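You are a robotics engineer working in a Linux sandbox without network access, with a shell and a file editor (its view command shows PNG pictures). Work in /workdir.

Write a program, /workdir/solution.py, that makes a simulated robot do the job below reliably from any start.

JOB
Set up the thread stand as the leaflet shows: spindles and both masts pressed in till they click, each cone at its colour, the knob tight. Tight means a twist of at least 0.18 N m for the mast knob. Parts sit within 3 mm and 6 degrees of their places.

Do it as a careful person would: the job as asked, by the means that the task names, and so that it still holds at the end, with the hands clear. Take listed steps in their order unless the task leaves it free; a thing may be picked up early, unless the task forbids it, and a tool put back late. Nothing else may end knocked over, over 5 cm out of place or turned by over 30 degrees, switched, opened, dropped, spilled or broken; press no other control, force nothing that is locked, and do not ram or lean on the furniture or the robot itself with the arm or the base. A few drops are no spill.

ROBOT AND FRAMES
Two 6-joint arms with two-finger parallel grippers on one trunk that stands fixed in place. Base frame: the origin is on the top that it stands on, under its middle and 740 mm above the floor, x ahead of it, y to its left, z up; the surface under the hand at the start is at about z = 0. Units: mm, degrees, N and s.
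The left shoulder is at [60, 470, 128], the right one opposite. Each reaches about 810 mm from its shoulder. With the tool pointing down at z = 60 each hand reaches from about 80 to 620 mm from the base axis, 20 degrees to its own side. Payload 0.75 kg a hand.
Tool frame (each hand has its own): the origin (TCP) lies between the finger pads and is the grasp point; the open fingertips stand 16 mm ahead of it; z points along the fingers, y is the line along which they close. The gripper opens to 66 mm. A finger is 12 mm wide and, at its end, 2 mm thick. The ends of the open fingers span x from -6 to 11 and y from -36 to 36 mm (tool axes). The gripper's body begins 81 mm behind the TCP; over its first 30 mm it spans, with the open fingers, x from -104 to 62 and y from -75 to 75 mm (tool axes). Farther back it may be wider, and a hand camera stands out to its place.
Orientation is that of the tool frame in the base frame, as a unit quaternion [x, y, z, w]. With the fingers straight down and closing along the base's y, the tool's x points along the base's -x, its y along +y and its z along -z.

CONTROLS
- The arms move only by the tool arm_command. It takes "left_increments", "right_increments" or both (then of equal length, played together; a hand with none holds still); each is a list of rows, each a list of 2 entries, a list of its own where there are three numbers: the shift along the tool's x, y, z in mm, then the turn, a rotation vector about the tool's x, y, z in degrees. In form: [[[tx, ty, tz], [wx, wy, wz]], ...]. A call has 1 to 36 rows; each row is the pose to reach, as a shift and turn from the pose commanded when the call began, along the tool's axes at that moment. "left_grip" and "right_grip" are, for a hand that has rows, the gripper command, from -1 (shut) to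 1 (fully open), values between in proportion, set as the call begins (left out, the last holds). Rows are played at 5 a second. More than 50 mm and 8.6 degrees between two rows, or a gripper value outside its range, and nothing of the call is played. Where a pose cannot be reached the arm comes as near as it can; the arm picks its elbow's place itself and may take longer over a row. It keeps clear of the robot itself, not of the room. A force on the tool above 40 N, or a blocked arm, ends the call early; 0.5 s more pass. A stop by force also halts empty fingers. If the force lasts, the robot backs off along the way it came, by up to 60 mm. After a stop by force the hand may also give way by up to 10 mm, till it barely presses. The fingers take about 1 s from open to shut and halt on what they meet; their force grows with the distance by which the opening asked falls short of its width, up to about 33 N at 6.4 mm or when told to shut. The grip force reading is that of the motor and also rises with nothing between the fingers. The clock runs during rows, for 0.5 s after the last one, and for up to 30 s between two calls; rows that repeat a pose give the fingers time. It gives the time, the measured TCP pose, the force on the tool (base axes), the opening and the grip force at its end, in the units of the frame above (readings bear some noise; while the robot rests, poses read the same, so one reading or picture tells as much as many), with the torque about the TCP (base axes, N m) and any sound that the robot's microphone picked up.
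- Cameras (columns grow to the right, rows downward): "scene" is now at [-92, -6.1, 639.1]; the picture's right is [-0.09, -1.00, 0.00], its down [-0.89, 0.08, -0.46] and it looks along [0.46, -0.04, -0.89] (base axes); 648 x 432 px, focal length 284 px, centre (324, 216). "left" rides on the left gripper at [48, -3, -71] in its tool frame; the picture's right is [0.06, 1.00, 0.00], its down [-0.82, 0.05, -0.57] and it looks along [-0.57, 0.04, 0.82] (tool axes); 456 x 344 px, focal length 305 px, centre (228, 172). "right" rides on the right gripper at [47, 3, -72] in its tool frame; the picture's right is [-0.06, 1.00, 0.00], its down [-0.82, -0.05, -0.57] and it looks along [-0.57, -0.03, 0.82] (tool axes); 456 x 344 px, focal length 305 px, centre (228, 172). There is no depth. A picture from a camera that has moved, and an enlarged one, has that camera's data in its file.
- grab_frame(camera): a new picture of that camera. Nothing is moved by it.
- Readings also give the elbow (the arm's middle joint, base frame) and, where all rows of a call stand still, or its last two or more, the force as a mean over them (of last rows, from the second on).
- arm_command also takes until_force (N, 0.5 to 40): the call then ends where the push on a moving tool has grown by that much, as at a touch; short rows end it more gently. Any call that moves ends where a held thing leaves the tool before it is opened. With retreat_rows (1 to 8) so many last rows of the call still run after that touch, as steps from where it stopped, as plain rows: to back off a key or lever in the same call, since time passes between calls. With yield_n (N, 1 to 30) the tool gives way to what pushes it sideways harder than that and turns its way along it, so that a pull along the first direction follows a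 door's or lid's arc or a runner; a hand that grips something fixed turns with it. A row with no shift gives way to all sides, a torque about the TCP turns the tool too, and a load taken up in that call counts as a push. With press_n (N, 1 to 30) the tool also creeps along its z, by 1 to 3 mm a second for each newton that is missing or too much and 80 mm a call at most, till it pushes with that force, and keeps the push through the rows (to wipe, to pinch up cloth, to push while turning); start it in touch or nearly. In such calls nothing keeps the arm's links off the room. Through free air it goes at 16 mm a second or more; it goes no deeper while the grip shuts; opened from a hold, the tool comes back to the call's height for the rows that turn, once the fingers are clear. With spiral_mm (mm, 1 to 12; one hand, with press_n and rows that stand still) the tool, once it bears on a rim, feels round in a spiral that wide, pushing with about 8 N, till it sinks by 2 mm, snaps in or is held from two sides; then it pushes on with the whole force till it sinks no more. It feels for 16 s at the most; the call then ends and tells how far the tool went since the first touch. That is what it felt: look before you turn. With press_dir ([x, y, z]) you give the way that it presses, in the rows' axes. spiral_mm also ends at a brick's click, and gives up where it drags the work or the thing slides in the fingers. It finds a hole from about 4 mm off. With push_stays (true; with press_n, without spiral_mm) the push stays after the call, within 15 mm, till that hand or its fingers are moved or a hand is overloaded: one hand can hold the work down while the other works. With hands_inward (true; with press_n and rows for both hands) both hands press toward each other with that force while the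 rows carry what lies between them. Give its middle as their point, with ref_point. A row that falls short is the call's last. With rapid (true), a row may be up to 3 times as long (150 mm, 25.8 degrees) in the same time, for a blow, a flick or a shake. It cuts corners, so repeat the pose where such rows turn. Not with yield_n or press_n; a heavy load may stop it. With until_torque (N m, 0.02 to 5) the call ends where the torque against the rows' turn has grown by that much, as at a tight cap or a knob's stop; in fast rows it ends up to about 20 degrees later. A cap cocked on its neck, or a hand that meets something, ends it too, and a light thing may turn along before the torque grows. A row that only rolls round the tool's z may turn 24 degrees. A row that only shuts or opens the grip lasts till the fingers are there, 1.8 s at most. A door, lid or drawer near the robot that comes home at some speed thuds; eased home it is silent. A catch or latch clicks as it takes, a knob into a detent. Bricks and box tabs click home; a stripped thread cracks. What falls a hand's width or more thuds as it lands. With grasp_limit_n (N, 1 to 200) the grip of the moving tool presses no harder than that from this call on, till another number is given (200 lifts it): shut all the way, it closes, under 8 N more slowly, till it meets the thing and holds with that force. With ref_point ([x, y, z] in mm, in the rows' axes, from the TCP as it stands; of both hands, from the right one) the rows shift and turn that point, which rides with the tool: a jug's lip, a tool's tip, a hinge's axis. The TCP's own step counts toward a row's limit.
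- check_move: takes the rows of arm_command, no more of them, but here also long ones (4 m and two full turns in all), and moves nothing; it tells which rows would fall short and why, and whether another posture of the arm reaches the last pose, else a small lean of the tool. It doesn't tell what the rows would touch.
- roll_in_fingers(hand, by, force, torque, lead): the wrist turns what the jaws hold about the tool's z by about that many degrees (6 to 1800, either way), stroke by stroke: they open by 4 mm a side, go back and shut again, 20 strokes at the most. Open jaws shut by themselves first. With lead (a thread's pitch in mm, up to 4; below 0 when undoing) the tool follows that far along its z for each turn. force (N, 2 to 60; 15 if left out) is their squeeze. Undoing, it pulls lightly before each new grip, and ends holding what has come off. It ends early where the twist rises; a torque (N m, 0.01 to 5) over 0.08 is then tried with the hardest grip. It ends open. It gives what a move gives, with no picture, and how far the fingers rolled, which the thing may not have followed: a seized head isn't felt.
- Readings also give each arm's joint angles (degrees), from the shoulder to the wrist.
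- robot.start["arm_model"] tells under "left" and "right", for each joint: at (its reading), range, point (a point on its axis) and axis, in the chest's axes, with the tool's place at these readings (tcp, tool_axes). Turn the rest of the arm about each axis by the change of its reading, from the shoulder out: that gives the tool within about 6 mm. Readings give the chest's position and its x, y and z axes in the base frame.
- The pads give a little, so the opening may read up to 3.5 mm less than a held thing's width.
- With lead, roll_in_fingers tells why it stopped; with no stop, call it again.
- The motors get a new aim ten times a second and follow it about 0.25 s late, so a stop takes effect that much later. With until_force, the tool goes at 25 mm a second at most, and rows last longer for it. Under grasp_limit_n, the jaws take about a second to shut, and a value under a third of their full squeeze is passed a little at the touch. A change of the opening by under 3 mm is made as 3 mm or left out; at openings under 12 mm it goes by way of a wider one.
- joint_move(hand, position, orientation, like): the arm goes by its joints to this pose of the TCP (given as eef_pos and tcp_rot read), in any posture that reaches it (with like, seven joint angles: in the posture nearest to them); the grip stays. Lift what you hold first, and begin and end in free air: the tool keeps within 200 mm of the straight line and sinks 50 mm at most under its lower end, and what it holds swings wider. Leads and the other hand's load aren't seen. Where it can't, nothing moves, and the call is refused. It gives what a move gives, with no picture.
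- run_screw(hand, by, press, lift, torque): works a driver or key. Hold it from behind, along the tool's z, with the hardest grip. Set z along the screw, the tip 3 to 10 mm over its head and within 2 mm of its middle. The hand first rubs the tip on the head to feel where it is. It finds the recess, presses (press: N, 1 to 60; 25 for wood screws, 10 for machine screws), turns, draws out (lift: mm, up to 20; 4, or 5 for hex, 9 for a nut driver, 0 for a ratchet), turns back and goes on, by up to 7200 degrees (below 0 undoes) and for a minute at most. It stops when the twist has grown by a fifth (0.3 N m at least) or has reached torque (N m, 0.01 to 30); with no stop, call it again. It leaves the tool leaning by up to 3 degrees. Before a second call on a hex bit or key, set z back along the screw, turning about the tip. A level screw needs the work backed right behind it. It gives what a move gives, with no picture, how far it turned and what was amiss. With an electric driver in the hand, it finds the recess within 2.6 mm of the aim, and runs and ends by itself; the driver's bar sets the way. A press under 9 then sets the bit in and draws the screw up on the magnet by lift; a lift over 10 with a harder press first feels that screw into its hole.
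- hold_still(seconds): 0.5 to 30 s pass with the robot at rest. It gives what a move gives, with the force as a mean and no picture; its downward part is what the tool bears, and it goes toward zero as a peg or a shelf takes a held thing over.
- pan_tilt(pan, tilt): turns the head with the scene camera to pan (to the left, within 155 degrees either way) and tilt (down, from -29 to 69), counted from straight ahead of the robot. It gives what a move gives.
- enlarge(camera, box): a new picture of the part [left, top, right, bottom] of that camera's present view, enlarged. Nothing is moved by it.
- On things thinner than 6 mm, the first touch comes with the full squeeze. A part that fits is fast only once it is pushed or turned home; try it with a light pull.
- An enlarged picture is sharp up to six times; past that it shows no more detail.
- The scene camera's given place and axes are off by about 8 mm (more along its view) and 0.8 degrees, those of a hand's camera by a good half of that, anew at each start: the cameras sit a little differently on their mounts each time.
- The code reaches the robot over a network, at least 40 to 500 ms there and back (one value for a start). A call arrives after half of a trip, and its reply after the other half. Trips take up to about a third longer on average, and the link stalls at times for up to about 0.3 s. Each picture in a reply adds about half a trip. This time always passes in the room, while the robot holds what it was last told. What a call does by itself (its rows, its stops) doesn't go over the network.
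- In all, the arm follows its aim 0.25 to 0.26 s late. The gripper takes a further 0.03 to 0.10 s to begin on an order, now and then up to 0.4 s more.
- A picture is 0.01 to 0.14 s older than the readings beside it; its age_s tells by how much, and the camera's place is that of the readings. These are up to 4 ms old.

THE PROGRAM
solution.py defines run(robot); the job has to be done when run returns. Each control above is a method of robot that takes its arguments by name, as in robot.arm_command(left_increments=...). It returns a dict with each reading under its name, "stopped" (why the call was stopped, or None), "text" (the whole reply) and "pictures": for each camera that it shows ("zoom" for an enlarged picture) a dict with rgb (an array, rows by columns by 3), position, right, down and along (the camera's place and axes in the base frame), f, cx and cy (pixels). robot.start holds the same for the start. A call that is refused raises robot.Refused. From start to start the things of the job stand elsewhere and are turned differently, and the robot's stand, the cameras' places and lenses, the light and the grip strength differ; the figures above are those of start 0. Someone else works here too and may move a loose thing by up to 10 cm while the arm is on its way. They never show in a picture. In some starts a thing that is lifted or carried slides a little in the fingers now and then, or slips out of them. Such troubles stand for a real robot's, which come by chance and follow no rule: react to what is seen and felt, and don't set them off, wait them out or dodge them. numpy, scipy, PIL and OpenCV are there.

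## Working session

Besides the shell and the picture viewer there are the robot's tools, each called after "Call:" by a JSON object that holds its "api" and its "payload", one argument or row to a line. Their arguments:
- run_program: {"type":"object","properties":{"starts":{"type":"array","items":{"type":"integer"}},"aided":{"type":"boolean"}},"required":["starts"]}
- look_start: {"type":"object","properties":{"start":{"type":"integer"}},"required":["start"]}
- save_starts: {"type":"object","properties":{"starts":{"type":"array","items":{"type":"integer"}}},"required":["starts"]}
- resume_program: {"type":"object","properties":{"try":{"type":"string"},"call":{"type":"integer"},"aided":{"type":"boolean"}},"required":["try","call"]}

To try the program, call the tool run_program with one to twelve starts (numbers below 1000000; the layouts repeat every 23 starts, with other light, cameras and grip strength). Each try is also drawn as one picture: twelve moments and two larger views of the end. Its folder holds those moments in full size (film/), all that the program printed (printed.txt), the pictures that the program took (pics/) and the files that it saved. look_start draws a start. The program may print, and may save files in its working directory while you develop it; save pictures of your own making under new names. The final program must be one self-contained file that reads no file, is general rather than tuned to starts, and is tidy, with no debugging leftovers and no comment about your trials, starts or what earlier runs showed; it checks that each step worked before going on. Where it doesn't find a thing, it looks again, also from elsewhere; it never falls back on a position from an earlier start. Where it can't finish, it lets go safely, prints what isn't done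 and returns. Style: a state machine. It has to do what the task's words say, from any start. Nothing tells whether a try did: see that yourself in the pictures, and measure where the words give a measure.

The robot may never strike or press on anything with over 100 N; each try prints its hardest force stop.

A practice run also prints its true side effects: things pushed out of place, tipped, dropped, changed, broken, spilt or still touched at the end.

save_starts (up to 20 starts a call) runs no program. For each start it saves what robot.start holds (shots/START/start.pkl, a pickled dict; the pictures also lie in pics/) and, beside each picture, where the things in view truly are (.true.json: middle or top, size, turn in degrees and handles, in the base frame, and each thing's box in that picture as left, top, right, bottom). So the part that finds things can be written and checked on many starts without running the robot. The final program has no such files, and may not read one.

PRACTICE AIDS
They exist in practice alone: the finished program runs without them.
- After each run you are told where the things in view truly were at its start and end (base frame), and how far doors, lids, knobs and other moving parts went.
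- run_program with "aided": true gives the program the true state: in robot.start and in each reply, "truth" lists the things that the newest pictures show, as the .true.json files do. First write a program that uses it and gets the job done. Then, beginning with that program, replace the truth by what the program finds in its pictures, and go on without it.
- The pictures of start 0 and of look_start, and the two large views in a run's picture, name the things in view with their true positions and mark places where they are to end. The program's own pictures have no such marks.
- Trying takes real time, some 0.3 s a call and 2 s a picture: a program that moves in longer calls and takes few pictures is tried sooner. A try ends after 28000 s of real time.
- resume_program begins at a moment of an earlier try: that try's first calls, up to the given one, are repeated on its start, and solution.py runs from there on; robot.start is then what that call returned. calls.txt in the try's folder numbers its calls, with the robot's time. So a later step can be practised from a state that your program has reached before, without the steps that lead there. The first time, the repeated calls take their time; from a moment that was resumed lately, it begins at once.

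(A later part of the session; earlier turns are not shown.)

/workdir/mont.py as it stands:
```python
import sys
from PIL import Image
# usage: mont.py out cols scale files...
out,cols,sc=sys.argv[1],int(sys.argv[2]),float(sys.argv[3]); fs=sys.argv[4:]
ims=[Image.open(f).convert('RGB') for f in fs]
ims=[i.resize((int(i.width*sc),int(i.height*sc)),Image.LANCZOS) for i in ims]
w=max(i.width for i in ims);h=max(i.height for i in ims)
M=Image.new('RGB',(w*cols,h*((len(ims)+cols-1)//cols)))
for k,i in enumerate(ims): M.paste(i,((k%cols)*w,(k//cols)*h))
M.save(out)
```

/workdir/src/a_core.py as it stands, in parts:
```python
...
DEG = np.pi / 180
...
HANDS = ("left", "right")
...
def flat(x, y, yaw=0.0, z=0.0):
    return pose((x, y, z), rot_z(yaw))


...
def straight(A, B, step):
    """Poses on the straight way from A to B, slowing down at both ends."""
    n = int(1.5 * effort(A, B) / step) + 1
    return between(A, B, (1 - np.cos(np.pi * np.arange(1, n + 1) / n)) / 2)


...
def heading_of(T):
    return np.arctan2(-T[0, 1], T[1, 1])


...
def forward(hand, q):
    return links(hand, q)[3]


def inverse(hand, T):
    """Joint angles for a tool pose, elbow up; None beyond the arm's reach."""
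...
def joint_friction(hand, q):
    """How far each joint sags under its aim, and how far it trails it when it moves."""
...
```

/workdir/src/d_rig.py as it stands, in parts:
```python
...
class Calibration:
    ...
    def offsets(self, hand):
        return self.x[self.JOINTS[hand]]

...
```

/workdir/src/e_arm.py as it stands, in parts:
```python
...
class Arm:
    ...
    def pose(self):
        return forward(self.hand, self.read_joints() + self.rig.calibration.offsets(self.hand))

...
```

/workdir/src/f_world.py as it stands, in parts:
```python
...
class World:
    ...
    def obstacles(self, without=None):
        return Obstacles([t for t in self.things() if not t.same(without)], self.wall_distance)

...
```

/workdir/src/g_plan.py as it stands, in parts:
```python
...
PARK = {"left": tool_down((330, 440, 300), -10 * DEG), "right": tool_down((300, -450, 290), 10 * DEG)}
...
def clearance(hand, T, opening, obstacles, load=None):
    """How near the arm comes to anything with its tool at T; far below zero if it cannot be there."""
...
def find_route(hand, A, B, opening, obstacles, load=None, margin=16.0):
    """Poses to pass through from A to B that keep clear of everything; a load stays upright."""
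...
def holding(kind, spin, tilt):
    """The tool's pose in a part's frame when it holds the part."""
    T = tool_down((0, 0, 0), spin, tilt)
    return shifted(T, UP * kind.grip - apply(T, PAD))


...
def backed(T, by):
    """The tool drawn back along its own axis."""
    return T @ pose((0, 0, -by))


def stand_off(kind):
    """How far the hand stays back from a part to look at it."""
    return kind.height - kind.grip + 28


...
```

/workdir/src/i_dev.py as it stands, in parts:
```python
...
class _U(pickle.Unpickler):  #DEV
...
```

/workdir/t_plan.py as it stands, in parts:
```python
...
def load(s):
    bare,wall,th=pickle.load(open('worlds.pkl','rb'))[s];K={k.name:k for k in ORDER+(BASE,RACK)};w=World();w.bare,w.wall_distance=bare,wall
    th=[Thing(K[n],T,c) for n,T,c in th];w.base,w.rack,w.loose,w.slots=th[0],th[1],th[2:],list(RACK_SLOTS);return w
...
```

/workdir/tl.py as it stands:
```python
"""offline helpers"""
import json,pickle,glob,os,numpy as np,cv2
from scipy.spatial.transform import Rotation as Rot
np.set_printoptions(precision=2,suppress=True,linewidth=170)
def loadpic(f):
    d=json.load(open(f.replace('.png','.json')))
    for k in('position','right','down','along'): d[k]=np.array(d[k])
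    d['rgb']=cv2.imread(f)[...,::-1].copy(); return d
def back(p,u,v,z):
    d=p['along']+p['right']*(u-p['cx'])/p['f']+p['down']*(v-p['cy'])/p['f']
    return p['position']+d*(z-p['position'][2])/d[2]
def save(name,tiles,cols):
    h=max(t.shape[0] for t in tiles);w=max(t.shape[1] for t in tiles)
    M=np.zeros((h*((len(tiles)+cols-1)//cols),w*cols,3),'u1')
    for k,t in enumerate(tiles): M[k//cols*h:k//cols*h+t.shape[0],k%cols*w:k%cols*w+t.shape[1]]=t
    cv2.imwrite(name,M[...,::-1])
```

```bash
cd /workdir && cat src/h_job.py src/i_dev.py build.py dm.py
```

```text
# ---------------------------------------------------------------- the state machine

CLICK_IN = (SPINDLE, MAST, EXTENSION)


class Job:
    """Each state does one step, checks that it worked, and returns the next state."""

    MOST_SETBACKS = 14

    def __init__(self, robot):
        self.rig, self.world = Rig(robot), World()
        self.overview = None        # the latest picture of the whole table
        self.calibrated_at = None   # the base's pose when the arms were last calibrated on it
        self.base_goal = None       # where the base is being slid to
        self.pull = self.carry = None
        self.held = None            # the pose of the carried part in the tool's frame

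    def run(self, state):
        setbacks = 0
        while state:
            dump(self, state)  #DEV
            try:
                state = state()
            except Setback as setback:
                setbacks += 1
                print(f"{state.__name__}: {setback}")
                log("SETBACK", state.__name__, setback)  #DEV
                if setbacks >= DEV_SETBACKS: break  #DEV
                state = None if state == self.finish else self.recover if setbacks < self.MOST_SETBACKS else self.finish
        self.report()

    # ------------------------------------------------------------ states

    def begin(self):
        self.rig.call("pan_tilt", pan=0, tilt=62)
        for hand, arm in self.rig.arms.items():
            start = arm.pose()
            arm.glide(shifted(start, UP * max(250 - start[2, 3], 0)), PARK[hand], step=35, opening=66)
        return self.survey

    def survey(self):
        for arm in self.rig.arms.values():
            self.park(arm)
        self.overview = self.rig.overview()
        self.world.survey(self.overview)
        if self.calibrated_at is None or not self.world.fitted and effort(self.calibrated_at, self.world.base.pose) > 30:
            return self.calibrate
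        return self.choose

    def calibrate(self):
        calibration, world = self.rig.calibration, self.world
        calibration.base_has_moved(world.base.pose)
        calibration.add(self.overview, Fit([self.overview], base_shape, world.base.pose, spread(5, 12, DEG, 0.03)))
        for arm in self.rig.arms.values():
            self.calibrate_arm(arm, thorough=self.calibrated_at is None)
        log("calibration", calibration.residuals, calibration.x[-3:], *[calibration.offsets(h) / DEG for h in HANDS], *[calibration.x[calibration.MOUNT[h]][:3] for h in HANDS])  #DEV
        self.overview.pose = calibration.camera("scene", self.overview.reported)
        self.calibrated_at = calibration.base()
        world.wall_distance = None
        world.survey(self.overview)
        return self.choose

    def choose(self):
        world = self.world
        unfinished = next((t for t in world.fitted if not t.home), None)
        if unfinished:
            return self.tighten if unfinished.kind is KNOB else self.press
        if due(world) is None:
            return self.finish
        if not world.fitted and (self.base_goal is not None or not workable(world.base.pose, 10)):
            return self.make_room
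        parts = [t for t in world.racked() + world.loose if t.kind is due(world)]
        if not parts:
            raise Setback(f"no {due(world).name} is to be seen")
        self.carry = plan_fitting(world, parts)
        return self.pick

    def make_room(self):
        """Plans the next pull on the base, or first clears a part out of its way."""
        move = None if self.base_goal is None else Move(self.world, self.base_goal)
        if move is None or move.pulls is None:
            move = plan_move(self.world)
        self.base_goal = move.goal if move.pulls else None
        if not move.pulls:
            return self.survey
        if not move.in_the_way:
            self.pull = move.pulls[0]
            return self.haul
        for thing in move.in_the_way:
            self.carry = plan_set_aside(self.world, thing, move.end, move.swept())
            if self.carry:
                return self.pick
        raise Setback(f"there is no room to set the {move.in_the_way[0]} aside")

    def haul(self):
        pull, base, arm = self.pull, self.world.base, self.rig.arms[self.pull.hand]
        self.travel(arm, backed(base.pose @ pull.grip, 45), 66)
        self.sight_base(self.look(arm, base), 8)
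        poses = [base.pose @ inv(pull.poses[0]) @ B @ pull.grip for B in pull.poses]
        arm.ease(poses[0], (24, 14, 0), -poses[0][:3, 2])
        if abs(arm.set_opening(0) - 2 * SEAT_RADIUS) > 5:
            raise Setback("the fingers did not get hold of the base")
        way = (poses[-1] - poses[0])[:3, 3] / gap(poses[-1], poses[0])
        arm.haul(poses[1:], way * (10 + 8 * abs(way @ base.pose[:3, 0])) + UP * 4)
        uncovered = footprint(base.pose, BASE.solids, 15)
        B = poses[-1] @ inv(pull.grip)
        self.world.move_base(shifted(B, (apply(arm.pose(), PAD) - apply(poses[-1], PAD)) * (1, 1, 0)))
        self.world.bare |= uncovered
        arm.set_opening(66)
        arm.glide(backed(arm.pose(), 55))
        self.sight_base(self.look(arm, base), 10, about=apply(arm.pose(), PAD))
        return self.make_room

    def pick(self):
        carry, thing = self.carry, self.carry.thing
        kind, arm, hold = thing.kind, self.rig.arms[carry.hand], holding(thing.kind, 0, carry.tilt)
        log("pick", thing, thing.pose[:3, 3], "to", carry.seat, carry.goal[:3, 3], carry.hand, carry.tilt / DEG, "cost %.1f" % carry.cost)  #DEV
        thing.pose = thing.pose @ flat(0, 0, carry.pick_spin)
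        self.travel(arm, backed(thing.pose @ hold, stand_off(kind)), wide_for(kind))
        self.sight_part(arm, thing, 14)
        arm.glide(backed(thing.pose @ hold, stand_off(kind) - 10), backed(thing.pose @ hold, 9), step=10)
        self.sight_part(arm, thing, 4)
        arm.ease(thing.pose @ hold, (4, 0), -arm.pose()[:3, 2])
        if abs(arm.set_opening(0) - kind.width + 1) > 3.5:
            raise Setback(f"the fingers did not get hold of the {thing}")
        self.held = inv(arm.pose()) @ thing.pose
        log("      held", twist(hold @ self.held) / np.r_[1, 1, 1, DEG, DEG, DEG])  #DEV
        self.held = inv(hold) @ pose(((hold @ self.held)[:3, 3] + (hold @ self.held)[:3, 2] * kind.grip - UP * kind.grip) * (1, 0, 1))
        self.world.take(thing)
        arm.glide(shifted(arm.pose(), UP * carry.rise_at_pick()), step=6)
        return self.place

    def place(self):
        carry, thing = self.carry, self.carry.thing
        kind, arm = thing.kind, self.rig.arms[carry.hand]

        def target():
            goal = carry.goal if carry.seat is None else seated(kind, self.world.base.pose, carry.seat)
            return goal @ flat(0, 0, carry.place_spin) @ inv(self.held)
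        self.travel(arm, shifted(target(), UP * carry.rise_at_goal()))
        for _ in range(5):
            view = self.look(arm, self.world.base)
            self.sight_held(arm, view)
            if carry.seat is not None:
                self.sight_base(view, 3)
            above = shifted(target(), UP * carry.rise_at_goal())
            if effort(arm.pose(), above) < 10 and self.lower(arm, target(), carry.rise_at_goal() - HOVER):
                break
            arm.glide(above, step=6)
        else:
            raise Setback(f"the {thing} does not go into its place")
        arm.relax()
        thing.pose, thing.seat = target() @ self.held, carry.seat
        thing.home = kind not in CLICK_IN + (KNOB,)
        self.held = None
        self.world.put(thing)
        arm.set_opening(wide_for(kind))
        arm.glide(backed(arm.pose(), stand_off(kind) - 8), step=10)
        self.sight_part(arm, thing, 4)  #DEV
        return self.choose

    def press(self):
        thing = next(t for t in self.world.fitted if not t.home)

        def top():
            return apply(seated(thing.kind, self.world.base.pose, thing.seat), UP * (thing.kind.height + 1))
        hand, T = plan_press(top(), self.world.obstacles(thing), self.carry.hand)
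        log("press", thing, hand)  #DEV
        arm, planned = self.rig.arms[hand], top()
        self.travel(arm, shifted(T, UP * 14), 0)
        if hand != self.carry.hand:
            self.sight_base(self.look(arm, self.world.base), 3)
        T = shifted(T, top() - planned)
        arm.ease(T, (8, 4, 0))
        thing.home = arm.press()
        arm.glide(shifted(T, UP * 16), step=6)
        if not thing.home:
            raise Setback(f"the {thing} did not click")
        return self.choose

    def tighten(self):
        knob = self.world.fitted[-1]
        hand = min(HANDS, key=lambda hand: norm(knob.pose[:3, 3] - SHOULDER[hand]))
        arm, out = self.rig.arms[hand], knob.pose[:3, 3] - SHOULDER[hand]
        hold = np.r_[knob.pose[:2, 3], KNOB.seat + 18.5]
        self.travel(arm, tool_down(hold + UP * 20, np.arctan2(out[1], out[0])), 46)
        self.sight_part(arm, knob, 3)
        hold[:2] = knob.pose[:2, 3]
        for _ in range(14):
            arm.roll(-150 * DEG, 23 * DEG)
            arm.ease(tool_down(hold, heading_of(arm.pose())), (2.5, 0))
            if abs(arm.set_opening(0) - KNOB.width + 1) > 3.5:
                raise Setback("the fingers did not get hold of the knob")
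            if arm.roll(150 * DEG, 12 * DEG, until_torque=0.15):
                for _ in range(8):
                    arm.roll(arm.aim[5] + DEG, DEG)
                    if arm.aim[5] - arm.read_joints()[5] > 3 * DEG:
                        knob.home = True
                        break
                arm.relax()
            arm.set_opening(44)
            if knob.home:
                arm.glide(shifted(arm.pose(), UP * 22), step=8)
                return self.choose
            arm.glide(shifted(arm.pose(), UP * 6), step=6)
        raise Setback("the knob does not come tight")

    def recover(self):
        return None

    def finish(self):
        for arm in self.rig.arms.values():
            self.park(arm)
        return None

    def report(self):
        undone = [f"{len(seats_for(kind)) - done} x {kind.name}" for kind in ORDER
                  if (done := sum(t.kind is kind and t.home for t in self.world.fitted)) < len(seats_for(kind))]
        print("Not done: " + ", ".join(undone) if undone else "The thread stand is set up.")

    # ------------------------------------------------------------ moving

    def park(self, arm):
        if effort(arm.pose(), PARK[arm.hand]) > 40:
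            self.travel(arm, PARK[arm.hand], parking=True)

    def travel(self, arm, T, opening=None, parking=False, margin=16.0):
        """Takes a hand to T by a clear way, with the other one parked."""
        if not parking:
            self.park(next(other for other in self.rig.arms.values() if other is not arm))
        carrying = self.held is not None and arm.hand == self.carry.hand
        load = apply(self.held, self.carry.thing.kind.skin) if carrying else None
        widest = max(arm.opening(), opening or 0)
        route = find_route(arm.hand, arm.pose(), T, widest, self.world.obstacles(), load, margin)
        arm.glide(*route, step=28 if carrying else 36, opening=opening)

    def lower(self, arm, T, entry):
        """Lowers the held part to T; tells whether it got there. It enters its place so far above."""
        arm.ease(T, (entry + 8, entry + 3))
        height, stride = arm.pose()[2, 3] - T[2, 3], 8
        while height > 2 or stride == 8:
            before, wanted = height, max(height - stride, -1)
            arm.ease(T, [wanted])
            height = arm.pose()[2, 3] - T[2, 3]
            if stride == 5 and before - height < 1.2:
                return height < (min(5, entry / 2) or 5)
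            stride = 25 if height - wanted < 2.5 else 5
        return True

    # ------------------------------------------------------------ looking

    def look(self, arm, at):
        view = arm.look()
        for thing in self.world.things():
            if not thing.same(at):
                thing.hide_in(view)
        return view

    def calibrate_arm(self, arm, thorough):
        calibration, base, views = self.rig.calibration, self.world.base, []
        targets = apply(base.pose, [(x, 0, SEAT_TOP) for x in (-110, -50, 0, 50, 110)])
        for T in plan_looks(arm.hand, targets, self.world.obstacles(), 7 if thorough else 3, 35):
            self.travel(arm, T, 66, margin=32)
            view = self.look(arm, base)
            swing = np.array([0, 0, 0, 11, 11, 9]) * DEG * (1 if thorough else 0.3)
            guess, _ = search(view, base_shape, base.pose, swing, about=view.pose, step=5)
            fit = Fit([view], base_shape, guess, spread(10, 15, 3 * DEG, 3 * DEG), reaches=(16, 12, 8, 5, 3, 2, 2))
            note("calib", view, base_shape, base.pose, fit)  #DEV
            views.append(view)
            if fit.quality > 0.55 and fit.count > 60:
                calibration.add(view, fit)
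                self.world.move_base(calibration.base())
        if thorough:
            view = views[0]
            view.rgb, view.blurred, view.pose = np.max([v.rgb for v in views], 0), {}, calibration.mount(arm.hand)
            view.cover[:] = -np.inf
            guess, _ = search(view, open_fingers_shape, np.eye(4), (9, 9, 9, 0, 0, 0), step=4)
            fit = Fit([view], open_fingers_shape, guess, spread(3, 3, 0.5 * DEG, 0.5 * DEG))
            note("fingers", view, open_fingers_shape, np.eye(4), fit)  #DEV
            if fit.quality > 0.5:
                calibration.add(view, fit, of_base=False)
                self.world.move_base(calibration.base())

    def sight_base(self, view, span, about=None):
        base = self.world.base
        if len(outline_in(view, base_shape, base.pose)[0]) < 30:
            return
        pivot = base.pose if about is None else pose((*about[:2], 0))
        guess, _ = search(view, base_shape, base.pose, (span, span, 0, 0, 0, span * 0.01 * (about is not None)), pivot)
        fit = Fit([view], base_shape, guess, spread(span, yaw=span / 200))
        note("base", view, base_shape, base.pose, fit)  #DEV
        if fit.quality < 0.45:
            raise Setback("the base is not where it was")
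        self.world.move_base(fit.pose)

    def sight_part(self, arm, thing, span):
        kind, view = thing.kind, self.look(arm, thing)
        yaw = span * {BAR: 0.004, MAST: 0.005, EXTENSION: 0.025}.get(kind, 0)
        guess, _ = search(view, kind.shape, thing.pose, (span, span, 0, 0, 0, yaw))
        fit = Fit([view], kind.shape, guess, spread(3, 0.5, 0.3 * DEG, yaw, kind.grip))
        note(kind.name.split()[-1], view, kind.shape, thing.pose, fit)  #DEV
        if fit.quality < 0.45:
            if thing.seat is not None: return  #DEV
            raise Setback(f"the {thing} is not where it was")
        if thing.seat is not None and span == 4: return  #DEV
        middle = apply(fit.pose, UP * kind.grip)
        thing.pose = flat(*middle[:2], yaw_of(fit.pose), thing.pose[2, 3])

    def sight_held(self, arm, view):
        kind = self.carry.thing.kind
        guess = arm.pose() @ self.held
        fit = Fit([view], kind.shape, guess, spread((1.5, 0.7), 1.5, (0.7 * DEG, 2 * DEG), 0.01 * bool(kind.sides), kind.grip))
        note("held_" + kind.name.split()[-1], view, kind.shape, guess, fit)  #DEV
        if fit.quality > 0.5:
            self.held = inv(arm.pose()) @ fit.pose
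        view.hide(apply(arm.pose() @ self.held, kind.skin))


def run(robot):
    if resume(robot): return  #DEV
    job = Job(robot)
    job.run(job.begin)
import os, pickle  #DEV
DEV_SETBACKS = 1  #DEV
TRACE = []  #DEV
KINDS = {k.name: k for k in ORDER + (BASE, RACK, ROBOT)}  #DEV
class _P(pickle.Pickler):  #DEV
    def persistent_id(self, o): return ("kind", o.name) if isinstance(o, Kind) else ("obj", type(o).__name__, o.__dict__, id(o)) if type(o).__name__ in ("Thing", "World", "Carry", "Pull", "Calibration") else None  #DEV
class _U(pickle.Unpickler):  #DEV
    memo_ = None  #DEV
    def persistent_load(self, p):  #DEV
        if p[0] == "kind": return KINDS[p[1]]  #DEV
        self.memo_ = self.memo_ or {}  #DEV
        if p[3] not in self.memo_: o = object.__new__(globals()[p[1]]); o.__dict__.update(p[2]); self.memo_[p[3]] = o  #DEV
        return self.memo_[p[3]]  #DEV
def dump(job, state):  #DEV
    n = getattr(job.rig, "calls", 0); log("== #%d %s t=%.0f" % (n, state.__name__, job.rig.reading["time"]))  #DEV
    if state.__name__ in ("choose", "make_room", "calibrate"): return  #DEV
    os.makedirs("st", exist_ok=True); pickle.dump(TRACE, open("trace.pkl", "wb"))  #DEV
    d = {k: v for k, v in job.__dict__.items() if k not in ("rig", "overview")}  #DEV
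    with open("st/%04d.pkl" % n, "wb") as f: _P(f).dump((state.__name__, d, job.rig.calibration, {h: a.aim for h, a in job.rig.arms.items()}, n))  #DEV
def resume(robot):  #DEV
    if not os.path.exists("/workdir/resume.pkl") or robot.start["time"] == 0: return False  #DEV
    Calibration.__init__ = lambda *a: None; job = Job(robot)  #DEV
    name, d, job.rig.calibration, aims, job.rig.calls = _U(open("/workdir/resume.pkl", "rb")).load()  #DEV
    job.__dict__.update(d)  #DEV
    for h in HANDS: job.rig.arms[h].aim = aims[h]  #DEV
    job.run(getattr(job, name)); return True  #DEV
def note(tag, view, shape, guess, fit):  #DEV
    d = twist(inv(guess) @ fit.pose) / np.r_[1, 1, 1, DEG, DEG, DEG]  #DEV
    log("   #%d %s q=%.2f n=%d" % (view.number, tag, fit.quality, fit.count), "d", d.round(1), "at", fit.pose[:3, 3].round(1))  #DEV
    if LOG is None: return  #DEV
    os.makedirs("dbg", exist_ok=True); img = view.rgb.copy()  #DEV
    img[np.isinf(view.cover) & (view.cover > 0)] //= np.array([1, 1, 2], "u1")  #DEV
    for T, col in ((guess, (0, 255, 255)), (fit.pose, (255, 0, 0))):  #DEV
        for p in outline_in(view, shape, T)[1]: cv2.circle(img, (int((p[0] - .5) * 16), int((p[1] - .5) * 16)), 13, col, -1, cv2.LINE_AA, 4)  #DEV
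    cv2.putText(img, "%d %s %.2f" % (view.number, tag, fit.quality), (4, 16), 0, .55, (255, 255, 0), 1)  #DEV
    cv2.imwrite("dbg/%04d_%s.jpg" % (view.number, tag), img[..., ::-1])  #DEV
    np.savez_compressed("dbg/%04d_%s.npz" % (view.number, tag), pose=view.pose, cover=view.cover, guess=guess, fit=fit.pose)  #DEV
"""build.py [exp/main.py ...] [--final] : concatenates src modules (+ experiment) into solution.py"""
import sys,glob
final='--final' in sys.argv
files=sorted(glob.glob('/workdir/src/[a-z]_*.py'))+[a for a in sys.argv[1:] if not a.startswith('--')]
text=''.join(open(f).read() for f in files)
if final: text=''.join(l for l in text.splitlines(True) if '#DEV' not in l)
compile(text,'solution.py','exec')
open('/workdir/solution.py','w').write(text); print(len(text.splitlines()),'lines')
"""dm.py run cols scale numbers/prefixes... -> view/m.png"""
import sys,glob,subprocess
run=sorted(glob.glob('runs/'+sys.argv[1]+'*'))[-1] if '_' not in sys.argv[1] else 'runs/'+sys.argv[1]
fs=[]
for a in sys.argv[4:]:
    n,_,t=a.partition('_'); fs+=sorted(glob.glob(f'{run}/dbg/{int(n):04d}_{t}*.jpg'))
subprocess.run(['python3','mont.py','view/m.png',sys.argv[2],sys.argv[3]]+fs)
```

```bash
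cd /workdir && ls runs | tail -20; cat runs/028_start0/printed.txt | tail -5; grep -n -E "^==|pick|SETBACK" runs/028_start0/log.txt | tail -50; ls runs/028_start0 runs/028_start0/film
```

```text
022_start13
022_start16
022_start17
022_start18
022_start2
022_start21
022_start4
022_start7
022_start9
023_start0
024_start0
025_start0
026_start0
027_start0
028_start0
028_start1
028_start2
028_start3
028_start4
028_start5
pick: the yellow cone is not where it was
Not done: 1 x cone, 1 x lower mast, 1 x mast extension, 1 x guide bar, 1 x knob
134:== #121 choose t=244
135:== #121 press t=244
146:== #131 choose t=263
147:== #131 pick t=263
148:pick spindle [ 352.78 -343.93   15.  ] to 60.0 [ 250.61 -136.61   12.7 ] right 10.0 cost 0.1
157:== #139 place t=279
167:== #149 choose t=293
168:== #149 press t=293
180:== #160 choose t=314
181:== #160 pick t=314
182:pick spindle [ 346.02 -381.33   15.  ] to 145.0 [ 237.44 -220.61   12.7 ] right 10.0 cost 0.2
191:== #168 place t=330
201:== #178 choose t=344
202:== #178 press t=344
211:== #186 choose t=359
212:== #186 pick t=359
213:pick cone holder [ 150.95 -181.84    0.  ] to -145.0 [283.26  65.73  23.2 ] right 10.0 cost 2.4
222:== #194 place t=372
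234:== #206 choose t=393
235:== #206 pick t=393
236:pick cone holder [ 507.79 -136.9     0.  ] to -60.0 [268.39 -18.18  23.2 ] right 0.0 cost 1.6
245:== #215 place t=411
257:== #227 choose t=432
258:== #227 pick t=432
259:pick cone holder [ 442.49 -402.24    0.  ] to 60.0 [ 250.5  -136.64   23.2 ] right 0.0 cost 1.5
268:== #235 place t=446
280:== #247 choose t=467
281:== #247 pick t=467
282:pick cone holder [ 258.42 -519.87    0.  ] to 145.0 [ 237.65 -220.66   23.2 ] right 0.0 cost 1.9
291:== #255 place t=482
303:== #267 choose t=503
304:== #267 pick t=503
305:pick yellow cone [154.8  338.99   0.  ] to None [105.  30.   0.] left -40.0 cost 1.9
314:== #276 place t=524
322:== #285 choose t=538
323:== #285 pick t=538
324:pick purple cone [339.98 403.57   0.  ] to 60.0 [ 250.99 -137.1    26.  ] left 29.999999999999996 cost 1.8
333:== #294 place t=556
345:== #308 choose t=584
346:== #308 pick t=584
347:pick teal cone [ 31.93 163.48   0.  ] to -60.0 [269.96 -18.61  26.  ] left 10.0 cost 0.2
356:== #317 place t=601
369:== #330 choose t=625
370:== #330 pick t=625
371:pick orange cone [262.96 284.43   0.  ] to -145.0 [282.41  66.05  26.  ] left 10.0 cost 0.2
380:== #338 place t=637
391:== #350 choose t=657
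392:== #350 pick t=657
393:pick yellow cone [102.99  30.51   0.  ] to 145.0 [ 236.85 -220.35   26.  ] right -14.999999999999998 cost 0.3
395:SETBACK pick the yellow cone is not where it was
runs/028_start0:
calls.txt
dbg
film
film.png
log.txt
pics
printed.txt
solution.py
st
trace.pkl

runs/028_start0/film:
00_0s.png
01_33s.png
02_67s.png
03_99s.png
04_134s.png
05_184s.png
06_220s.png
07_279s.png
08_358s.png
09_444s.png
10_562s.png
11_669s.png
```

```bash
cd /workdir && sed -n 303,400p runs/028_start0/log.txt; python3 dm.py 028_start0 4 1.0 $(ls runs/028_start0/dbg/*.jpg | xargs -n1 basename | cut -c1-4 | awk '$1>=267 && $1<=290' | uniq)
```

```text
== #267 choose t=503
== #267 pick t=503
pick yellow cone [154.8  338.99   0.  ] to None [105.  30.   0.] left -40.0 cost 1.9
   #270 cone q=0.60 n=58 d [-0.6  3.3 -0.1 -0.  -0.1  0. ] at [157.4 341.1  -0.1]
      glide [ 2.26 -0.39  1.5 ] [-0.1 -0.3 -0.1] z 88.2 [1.1, -2.8, -0.4]
   #272 cone q=0.81 n=76 d [ 0.2  0.  -0.1  0.1 -0.  -0. ] at [157.5 341.1  -0.1]
      glide [-1.54  0.46 -1.71] [-0.   0.1  0.1] z 84.4 [0.1, -0.2, 1.5]
      glide [0.44 0.62 0.64] [0.3 0.  0.2] z 81.3 [1.8, -3.4, -0.3]
      opening 0 44.1 33.0
      held [ 0.77 -0.98 -0.68 -0.16 -0.2   0.16]
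      glide [-0.84  0.61  0.38] [ 0.  -0.1 -0. ] z 101.9 [0.5, -0.2, -2.8]
== #276 place t=524
   #278 held_cone q=0.93 n=82 d [ 1.  -1.2  1.  -0.2 -0.9 -0. ] at [107.1  29.3  13.5]
      glide [-0.47  0.45  0.34] [ 0.   0.1 -0.3] z 88.9 [0.8, -0.7, 1.1]
      glide [ 0.04  0.22 -1.31] [-0.1 -0.2  0.4] z 83.9 [0.2, -0.4, -0.1]
      glide [-0.33  0.81  1.91] [ 0.2  0.4 -0. ] z 79.9 [-0.7, 3.3, 0.1]
      opening 62 62.1 0.1
      glide [-1.3   0.49 -0.05] [ 0. -0. -0.] z 111.6 [0.1, -0.1, -2.5]
   #285 cone q=0.90 n=85 d [-1.5  1.7 -0.2  0.2  0.  -0. ] at [102.9  30.7  -0.2]
== #285 choose t=538
== #285 pick t=538
pick purple cone [339.98 403.57   0.  ] to 60.0 [ 250.99 -137.1    26.  ] left 29.999999999999996 cost 1.8
   #288 cone q=0.79 n=62 d [ 0.5  1.   0.1  0.  -0.  -0. ] at [341.1 403.7   0.1]
      glide [-0.28 -0.92 -1.04] [-0.5  0.7 -0.2] z 92.8 [0.6, 1.1, 2.3]
   #290 cone q=0.73 n=58 d [ 0.3  0.2 -0.1  0.1 -0.  -0. ] at [341.4 403.6  -0.1]
      glide [ 0.02 -0.49 -0.14] [ 0.1  0.2 -0.1] z 88.5 [-0.3, 0.1, 1.7]
      glide [ 0.1   0.62 -0.4 ] [ 0.2 -0.4  0.4] z 85.0 [0.1, 0.3, 1.8]
      opening 0 44.1 32.4
      held [-1.01 -0.58  0.69 -0.46  0.35 -0.21]
      glide [-2.29 -0.45 -2.04] [0.1 0.6 0. ] z 104.3 [1.4, 0.0, -3.6]
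== #294 place t=556
   #297 held_cone q=0.71 n=51 d [-1.  -0.2  0.3 -0.3  0.6  0. ] at [ 249.6 -132.6  116.2]
      glide [-0.05 -2.26  1.36] [-0.6  0.2 -0.1] z 191.8 [1.1, -3.0, 1.2]
      glide [ 1.04 -0.02 -0.74] [ 0.1 -0.   0.4] z 186.8 [2.4, -8.4, 0.7]
      glide [-1.34 -0.83  1.11] [-0.1  0.1 -0.1] z 178.0 [2.8, -7.9, 0.3]
      glide [ 0.74  1.54 -2.33] [ 0.3 -0.  -0.1] z 154.1 [2.8, -6.0, -0.4]
      glide [ 0.15 -0.62  2.1 ] [ 0.2 -0.1 -0.3] z 126.8 [0.2, 0.1, 0.1]
      glide [-0.6  -0.43  3.35] [-0.3 -0.2  0. ] z 109.1 [-0.9, 5.5, 11.6]
      glide [-0.3  -0.24  3.36] [-0.6  0.  -0. ] z 109.1 [-1.8, 3.7, 13.4]
      opening 62 62.1 0.0
      glide [ 0.65  0.82 -4.82] [0.2 0.3 0.1] z 146.3 [3.0, -6.0, 0.4]
   #308 cone q=0.66 n=51 d [ 2.5 -1.   0.1  0.   0.   0. ] at [ 250.9 -139.8   26.1]
== #308 choose t=584
== #308 pick t=584
pick teal cone [ 31.93 163.48   0.  ] to -60.0 [269.96 -18.61  26.  ] left 10.0 cost 0.2
   #311 cone q=0.72 n=63 d [-1.9 -2.2 -0.1 -0.1  0.1 -0. ] at [ 33.8 165.7  -0.1]
      glide [ 1.02 -1.63  0.23] [-0.  -0.   0.1] z 94.2 [0.6, 0.0, 0.5]
   #313 cone q=0.67 n=60 d [ 0.   0.1  0.1 -0.   0.   0. ] at [ 33.7 165.6   0.1]
      glide [-0.54  0.26 -0.5 ] [-0.  -0.1  0.3] z 89.2 [0.8, -1.5, 2.0]
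      glide [0.43 0.18 0.4 ] [ 0.2 -0.2 -0.1] z 85.3 [-1.1, -0.2, 2.0]
      opening 0 44.7 32.8
      held [-0.28 -0.05  1.35 -0.06  0.07  0.18]
      glide [ 0.13  1.78 -1.01] [-0.2 -0.1 -0.4] z 104.0 [0.1, -1.0, -3.4]
== #317 place t=601
   #319 held_cone q=0.75 n=61 d [-1.1  0.1  1.3 -0.2  1.4  0. ] at [269.9 -18.7 113.9]
   #319 base q=1.00 n=34 d [-0.6 -0.9  0.   0.   0.   0.1] at [259.6 -77.1   0. ]
      glide [-0.03  1.24 -0.51] [-0.2  0.2  0.2] z 190.3 [1.7, -6.7, 0.6]
      glide [-0.96 -0.97  0.81] [-0.1  0.1 -0.1] z 185.3 [-0.3, -1.1, 1.1]
      glide [0.23 0.34 2.42] [ 0.2 -0.2  0.1] z 178.1 [2.3, -5.6, 0.3]
      glide [ 0.34  0.53 -3.53] [ 0.1  0.4 -0.1] z 155.6 [0.7, -1.8, 0.3]
      glide [-0.35 -0.51  0.62] [-0.1 -0.2  0.2] z 127.0 [1.5, -0.2, 0.2]
      glide [ 0.16 -0.12  3.19] [-0.2 -0.1  0. ] z 107.6 [-0.7, -0.4, 5.1]
      glide [ 0.3  -1.04  3.04] [-0.5 -0.2  0. ] z 107.6 [0.0, 1.2, 14.8]
      opening 62 61.8 0.0
      glide [ 0.16  2.15 -7.69] [ 1.   0.4 -0.3] z 148.8 [0.0, -0.4, -2.0]
   #330 cone q=0.66 n=59 d [ 3.2  0.4  0.2 -0.1 -0.   0. ] at [270.5 -20.7  26.2]
== #330 choose t=625
== #330 pick t=625
pick orange cone [262.96 284.43   0.  ] to -145.0 [282.41  66.05  26.  ] left 10.0 cost 0.2
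   #332 cone q=0.69 n=62 d [-1.7  1.2 -0.1  0.   0.1 -0. ] at [265.  284.7  -0.1]
      glide [-1.2  -0.92  0.76] [-0.2  0.1 -0.4] z 94.2 [-0.3, 0.3, 2.3]
   #334 cone q=0.61 n=55 d [ 0.1  0.  -0.   0.   0.1 -0. ] at [265.  284.6  -0. ]
      glide [ 0.46  0.35 -1.16] [0.4 0.1 0.2] z 89.2 [-0.2, 0.3, 0.5]
      glide [ 0.72 -0.67 -0.45] [-0.3 -0.1  0.1] z 85.3 [0.4, 0.2, 1.7]
      opening 0 44.7 32.4
      held [-1.73 -0.78  0.58 -0.26  0.34  0.04]
      glide [-1.9   2.57  0.43] [0.4 0.1 0.2] z 104.7 [0.0, 0.4, -2.8]
== #338 place t=637
   #340 held_cone q=0.65 n=54 d [ 0.   0.5  1.  -0.2  0.   0. ] at [282.7  64.1 119.7]
      glide [0.21 0.06 0.33] [-0.1 -0.3 -0.1] z 191.4 [1.4, -0.2, 1.7]
      glide [-0.09 -0.9   0.19] [0.  0.3 0.1] z 186.4 [-0.4, -0.4, -0.8]
      glide [ 0.67  0.91 -1.17] [-0.1 -0.1  0.1] z 178.6 [2.3, -3.9, 0.8]
      glide [ 0.27 -0.04  0.73] [-0.   0.  -0.2] z 152.4 [0.2, 0.1, 1.5]
      glide [-0.95  0.48 -0.7 ] [-0.2  0.3 -0. ] z 128.2 [0.0, -0.9, 0.6]
      glide [ 0.75 -0.6   2.75] [ 0.3 -0.3  0. ] z 108.7 [-0.9, 1.8, 12.6]
      opening 62 61.5 0.0
      glide [-0.42  3.25 -2.16] [0.3 0.3 0.6] z 149.9 [-0.3, -0.8, -2.7]
   #350 cone q=0.69 n=62 d [ 2.1  0.6  0.2  0.  -0.   0. ] at [282.7  63.9  26.2]
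== #350 choose t=657
== #350 pick t=657
pick yellow cone [102.99  30.51   0.  ] to 145.0 [ 236.85 -220.35   26.  ] right -14.999999999999998 cost 0.3
   #353 cone q=0.14 n=13 d [ 8.  10.3 -0.  -0.   0.   0. ] at [115.1  35.4  -0. ]
SETBACK pick the yellow cone is not where it was
```

View /workdir/view/m.png

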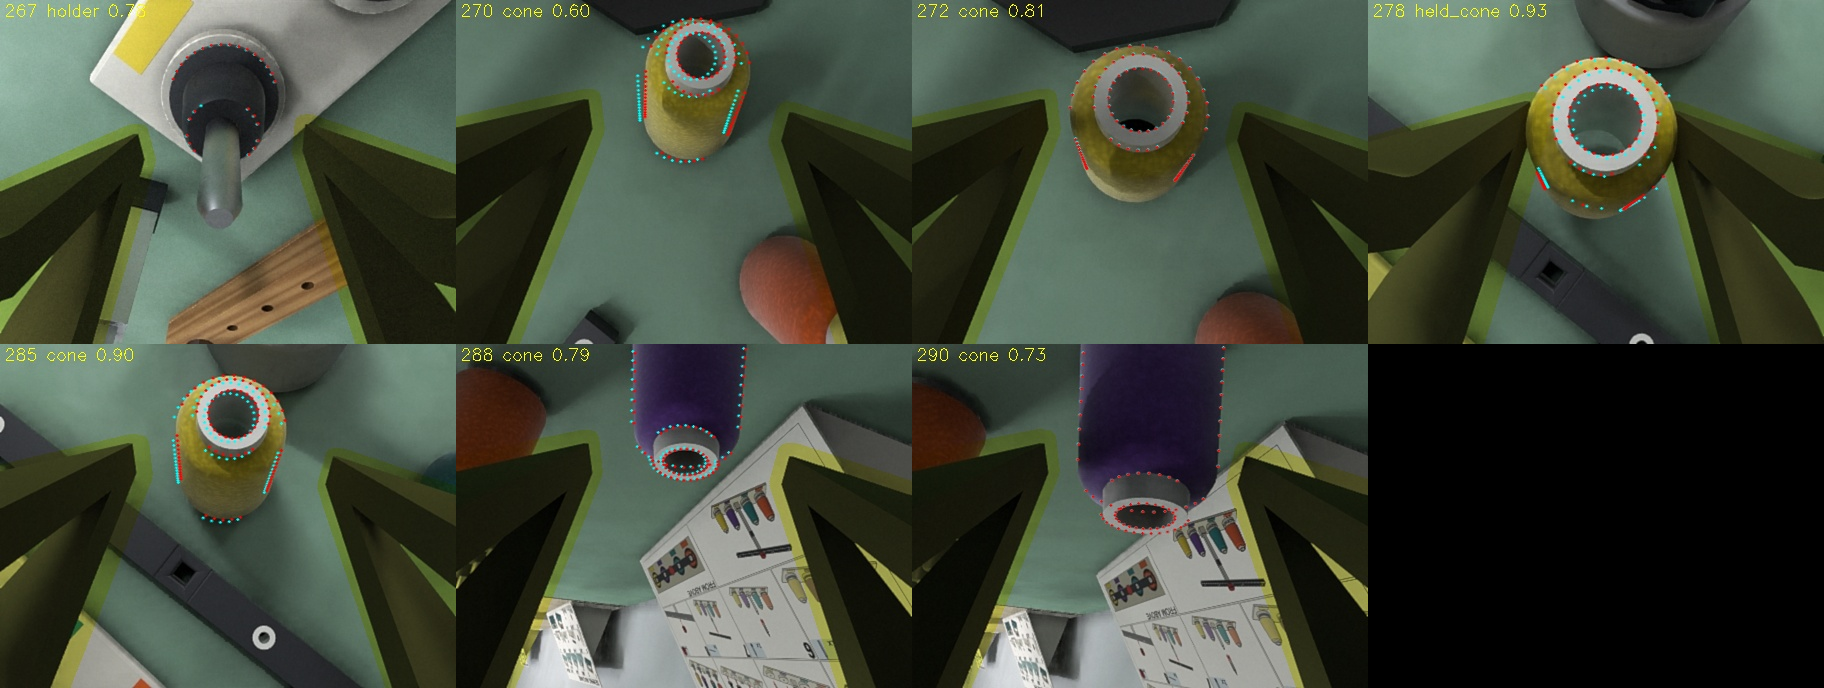

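View /workdir/runs/028_start0/film/10_562s.png

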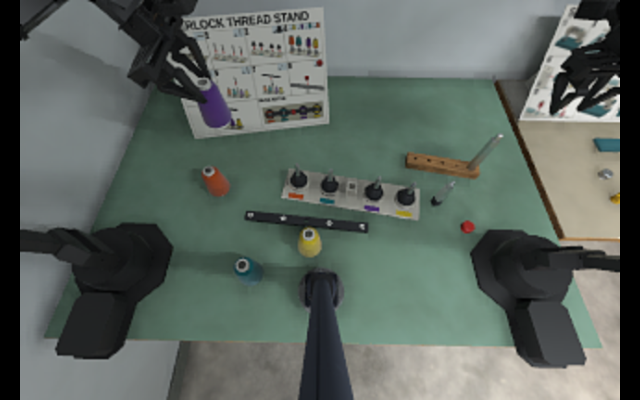

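```bash
cd /workdir && python3 dm.py 028_start0 4 1.0 308 311 313 319_held 330 332 340 350 353; sed -n 300,356p runs/028_start0/calls.txt | cut -c1-170
```

```text
300 571.7 s arm_command
301 573.9 s arm_command
302 576.0 s arm_command
303 577.8 s arm_command
304 578.8 s arm_command
305 580.2 s arm_command
306 581.8 s arm_command
307 583.8 s arm_command
308 583.8 s grab_frame
309 588.5 s arm_command
310 592.7 s arm_command
311 592.8 s grab_frame
312 595.0 s arm_command
313 595.1 s grab_frame
314 596.4 s arm_command
315 597.4 s arm_command
316 599.3 s arm_command
317 601.3 s arm_command
318 608.8 s arm_command
319 608.9 s grab_frame
320 610.2 s arm_command
321 611.4 s arm_command
322 612.8 s arm_command
323 615.0 s arm_command
324 617.2 s arm_command
325 619.2 s arm_command
326 620.1 s arm_command
327 621.5 s arm_command
328 623.3 s arm_command
329 625.3 s arm_command
330 625.4 s grab_frame
331 629.0 s arm_command
332 629.0 s grab_frame
333 631.3 s arm_command
334 631.4 s grab_frame
335 632.7 s arm_command
336 633.6 s arm_command
337 635.4 s arm_command
338 637.4 s arm_command
339 641.7 s arm_command
340 641.7 s grab_frame
341 643.4 s arm_command
342 644.6 s arm_command
343 646.0 s arm_command
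344 648.1 s arm_command
345 650.3 s arm_command
346 652.1 s arm_command
347 653.5 s arm_command
348 655.1 s arm_command
349 657.0 s arm_command
350 657.1 s grab_frame
351 663.1 s arm_command
352 668.5 s arm_command
353 668.5 s grab_frame
```

View /workdir/view/m.png

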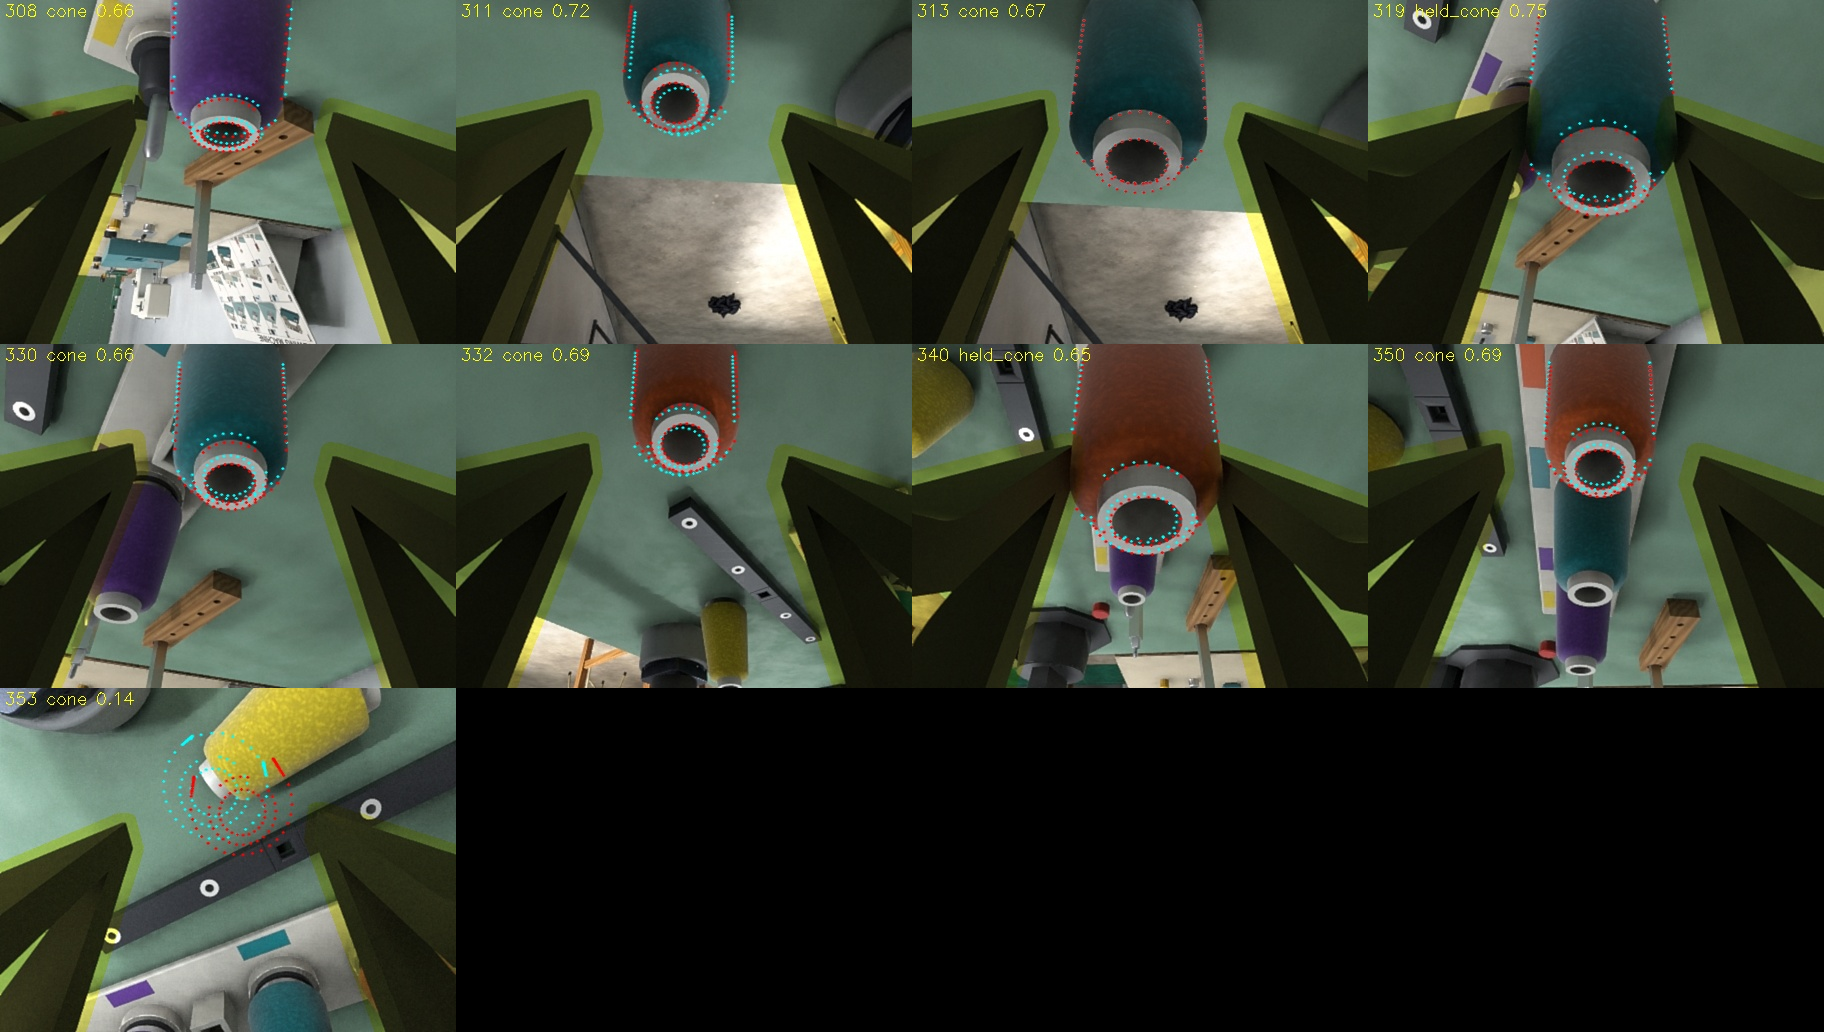

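```bash
cd /workdir && cat off.py; cat > t_route.py <<'EOF'
import sys,pickle
from off import *
run,n=sys.argv[1],int(sys.argv[2]); calls=[int(a) for a in sys.argv[3:]]
name,d,cal,aims,_=S._U(open(f'runs/{run}/st/{n:04d}.pkl','rb')).load()
tr=pickle.load(open(f'runs/{run}/trace.pkl','rb'))
w=d['world']
print([(t[-1]) for t in tr][-5:])
for hand,a0,aims,q,F,stop,op,c in tr:
    if c in calls:
        print(c,hand,stop,op)
        for a in aims:
            sag,_=S.joint_friction(hand,a)
            T=S.forward(hand,a-sag+cal.offsets(hand))
            print(T[:3,3].round(), round(S.heading_of(T)/S.DEG), (a/S.DEG).round(), round(S.clearance(hand,T,op,w.obstacles()),1))
EOF
python3 t_route.py 028_start0 350 351 352
```

```text
"""offline: load the program's modules"""
import glob as _g
from tl import loadpic,save,pickle,glob,json,os
__name__='offline'
for _f in sorted(_g.glob('/workdir/src/[a-z]_*.py')): exec(compile(open(_f).read(),_f,'exec'))
def draw(v,shape,T,img=None,col=(255,0,0),k=1):
    img=cv2.resize(v.rgb,None,fx=k,fy=k,interpolation=cv2.INTER_CUBIC) if img is None else img
    for p in outline_in(v,shape,T)[1]*k: cv2.circle(img,(int((p[0]-.5)*16),int((p[1]-.5)*16)),13,col,-1,cv2.LINE_AA,4)
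    return img
def start(s): return pickle.load(open(f'/workdir/shots/{s}/start.pkl','rb'))
def truth(s): return json.load(open(f'/workdir/shots/{s}/pics/000_scene.true.json'))['things']Traceback (most recent call last):
  File "/workdir/t_route.py", line 4, in <module>
    name,d,cal,aims,_=S._U(open(f'runs/{run}/st/{n:04d}.pkl','rb')).load()
                      ^
NameError: name 'S' is not defined
```

```bash
cd /workdir && cat > t_route.py <<'EOF'
import sys
from off import *
from off import _U
run,n=sys.argv[1],int(sys.argv[2])
name,d,cal,aims,_=_U(open(f'runs/{run}/st/{n:04d}.pkl','rb')).load()
w=d['world']; carry=d['carry']; thing=carry.thing; kind=thing.kind
def show(hand,A,B,op):
    route=find_route(hand,A,B,op,w.obstacles())
    print(hand,[T[:3,3].round() for T in route])
    for T in [T for P,Q in zip((A,*route),route) for T in straight(P,Q,36)]:
        print(T[:3,3].round(), round(heading_of(T)/DEG), (inverse(hand,T)/DEG).round(), round(clearance(hand,T,op,w.obstacles()),1))
cur={h:forward(h,aims[h]+cal.offsets(h)) for h in HANDS}
show('left',cur['left'],PARK['left'],62)
P=thing.pose@flat(0,0,carry.pick_spin)
show('right',cur['right'],backed(P@holding(kind,0,carry.tilt),stand_off(kind)),66)
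EOF
python3 t_route.py 028_start0 350
```

```text
left [array([284.,  74., 170.]), array([330., 440., 380.]), array([330., 440., 300.])]
[284.  74. 170.] -98 [-58.  12.  86.  -6.  72.  42.] 36.1
[285.  77. 172.] -97 [-58.  12.  86.  -6.  72.  41.] 38.2
[286.  85. 177.] -96 [-57.  10.  87.  -6.  72.  40.] 43.6
[287.  99. 185.] -92 [-56.   8.  88.  -6.  73.  38.] 50.0
[290. 117. 195.] -88 [-55.   6.  90.  -5.  75.  34.] 50.0
[293. 140. 208.] -82 [-53.   3.  91.  -5.  77.  31.] 50.0
[296. 166. 223.] -76 [-50.  -1.  92.  -4.  80.  27.] 50.0
[299. 195. 239.] -69 [-47.  -4.  93.  -4.  83.  22.] 50.0
[303. 225. 257.] -62 [-43.  -7.  93.  -3.  87.  18.] 50.0
[307. 257. 275.] -54 [-39. -10.  92.  -3.  92.  15.] 50.0
[311. 289. 293.] -46 [-34. -11.  90.  -2.  96.  12.] 50.0
[315. 320. 311.] -39 [-29. -13.  88.  -2. 101.   9.] 50.0
[319. 349. 328.] -32 [-24. -13.  85.  -2. 105.   8.] 50.0
[322. 375. 343.] -26 [-19. -13.  82.  -1. 109.   6.] 50.0
[325. 397. 355.] -20 [-15. -12.  78.  -1. 113.   5.] 50.0
[327. 416. 366.] -16 [-11. -11.  75.  -1. 115.   4.] 50.0
[329. 429. 374.] -13 [ -9. -10.  73.  -0. 117.   4.] 50.0
[330. 437. 378.] -11 [ -7. -10.  71.  -0. 119.   4.] 50.0
[330. 440. 380.] -10 [ -6.  -9.  70.   0. 119.   4.] 50.0
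[330. 440. 368.] -10 [ -6. -11.  74.  -0. 117.   4.] 50.0
[330. 440. 340.] -10 [ -6. -13.  82.  -0. 111.   4.] 50.0
[330. 440. 312.] -10 [ -6. -15.  90.  -0. 105.   4.] 50.0
[330. 440. 300.] -10 [ -6. -15.  92.  -0. 103.   4.] 50.0
right [array([118.,  22., 129.])]
[ 296. -450.  296.] 10 [  5. -23. 100.   0. 102.  -5.] 50.0
[ 293. -443.  294.] 9 [  6. -23. 100.   0. 101.  -3.] 50.0
[ 289. -433.  290.] 8 [  9. -23. 101.   0. 101.   1.] 50.0
[ 284. -418.  285.] 7 [ 13. -24. 103.   0. 101.   6.] 50.0
[ 277. -399.  278.] 6 [ 18. -24. 104.   1. 100.  12.] 50.0
[ 268. -377.  271.] 4 [ 23. -24. 105.   1.  99.  20.] 50.0
[ 259. -352.  262.] 2 [ 29. -23. 107.   2.  98.  28.] 50.0
[ 248. -324.  252.] -1 [ 36. -22. 107.   3.  96.  37.] 50.0
[ 237. -295.  241.] -3 [ 42. -20. 108.   4.  94.  45.] 50.0
[ 225. -263.  230.] -6 [ 48. -17. 107.   5.  91.  54.] 50.0
[ 213. -231.  219.] -9 [ 53. -13. 106.   6.  89.  61.] 50.0
[ 201. -199.  208.] -11 [ 58.  -9. 105.   7.  86.  68.] 50.0
[ 189. -167.  196.] -14 [ 62.  -5. 102.   9.  83.  75.] 50.0
[ 177. -136.  185.] -17 [65. -1. 99. 10. 81. 80.] 50.0
[ 166. -106.  175.] -19 [68.  4. 96. 11. 79. 85.] 50.0
[156. -78. 165.] -22 [71.  8. 93. 12. 78. 90.] 50.0
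[146. -53. 156.] -24 [73. 12. 89. 13. 77. 94.] 50.0
[138. -31. 148.] -26 [74. 16. 85. 13. 76. 97.] 50.0
[131. -12. 142.] -27 [ 75.  19.  82.  14.  76. 100.] 38.6
[125.   2. 136.] -28 [ 76.  22.  79.  14.  76. 102.] 31.3
[121.  13. 133.] -29 [ 77.  24.  77.  15.  76. 103.] 28.6
[118.  20. 130.] -30 [ 77.  25.  75.  15.  76. 104.] 28.4
[118.  22. 129.] -30 [ 78.  25.  75.  15.  76. 105.] 28.6
```

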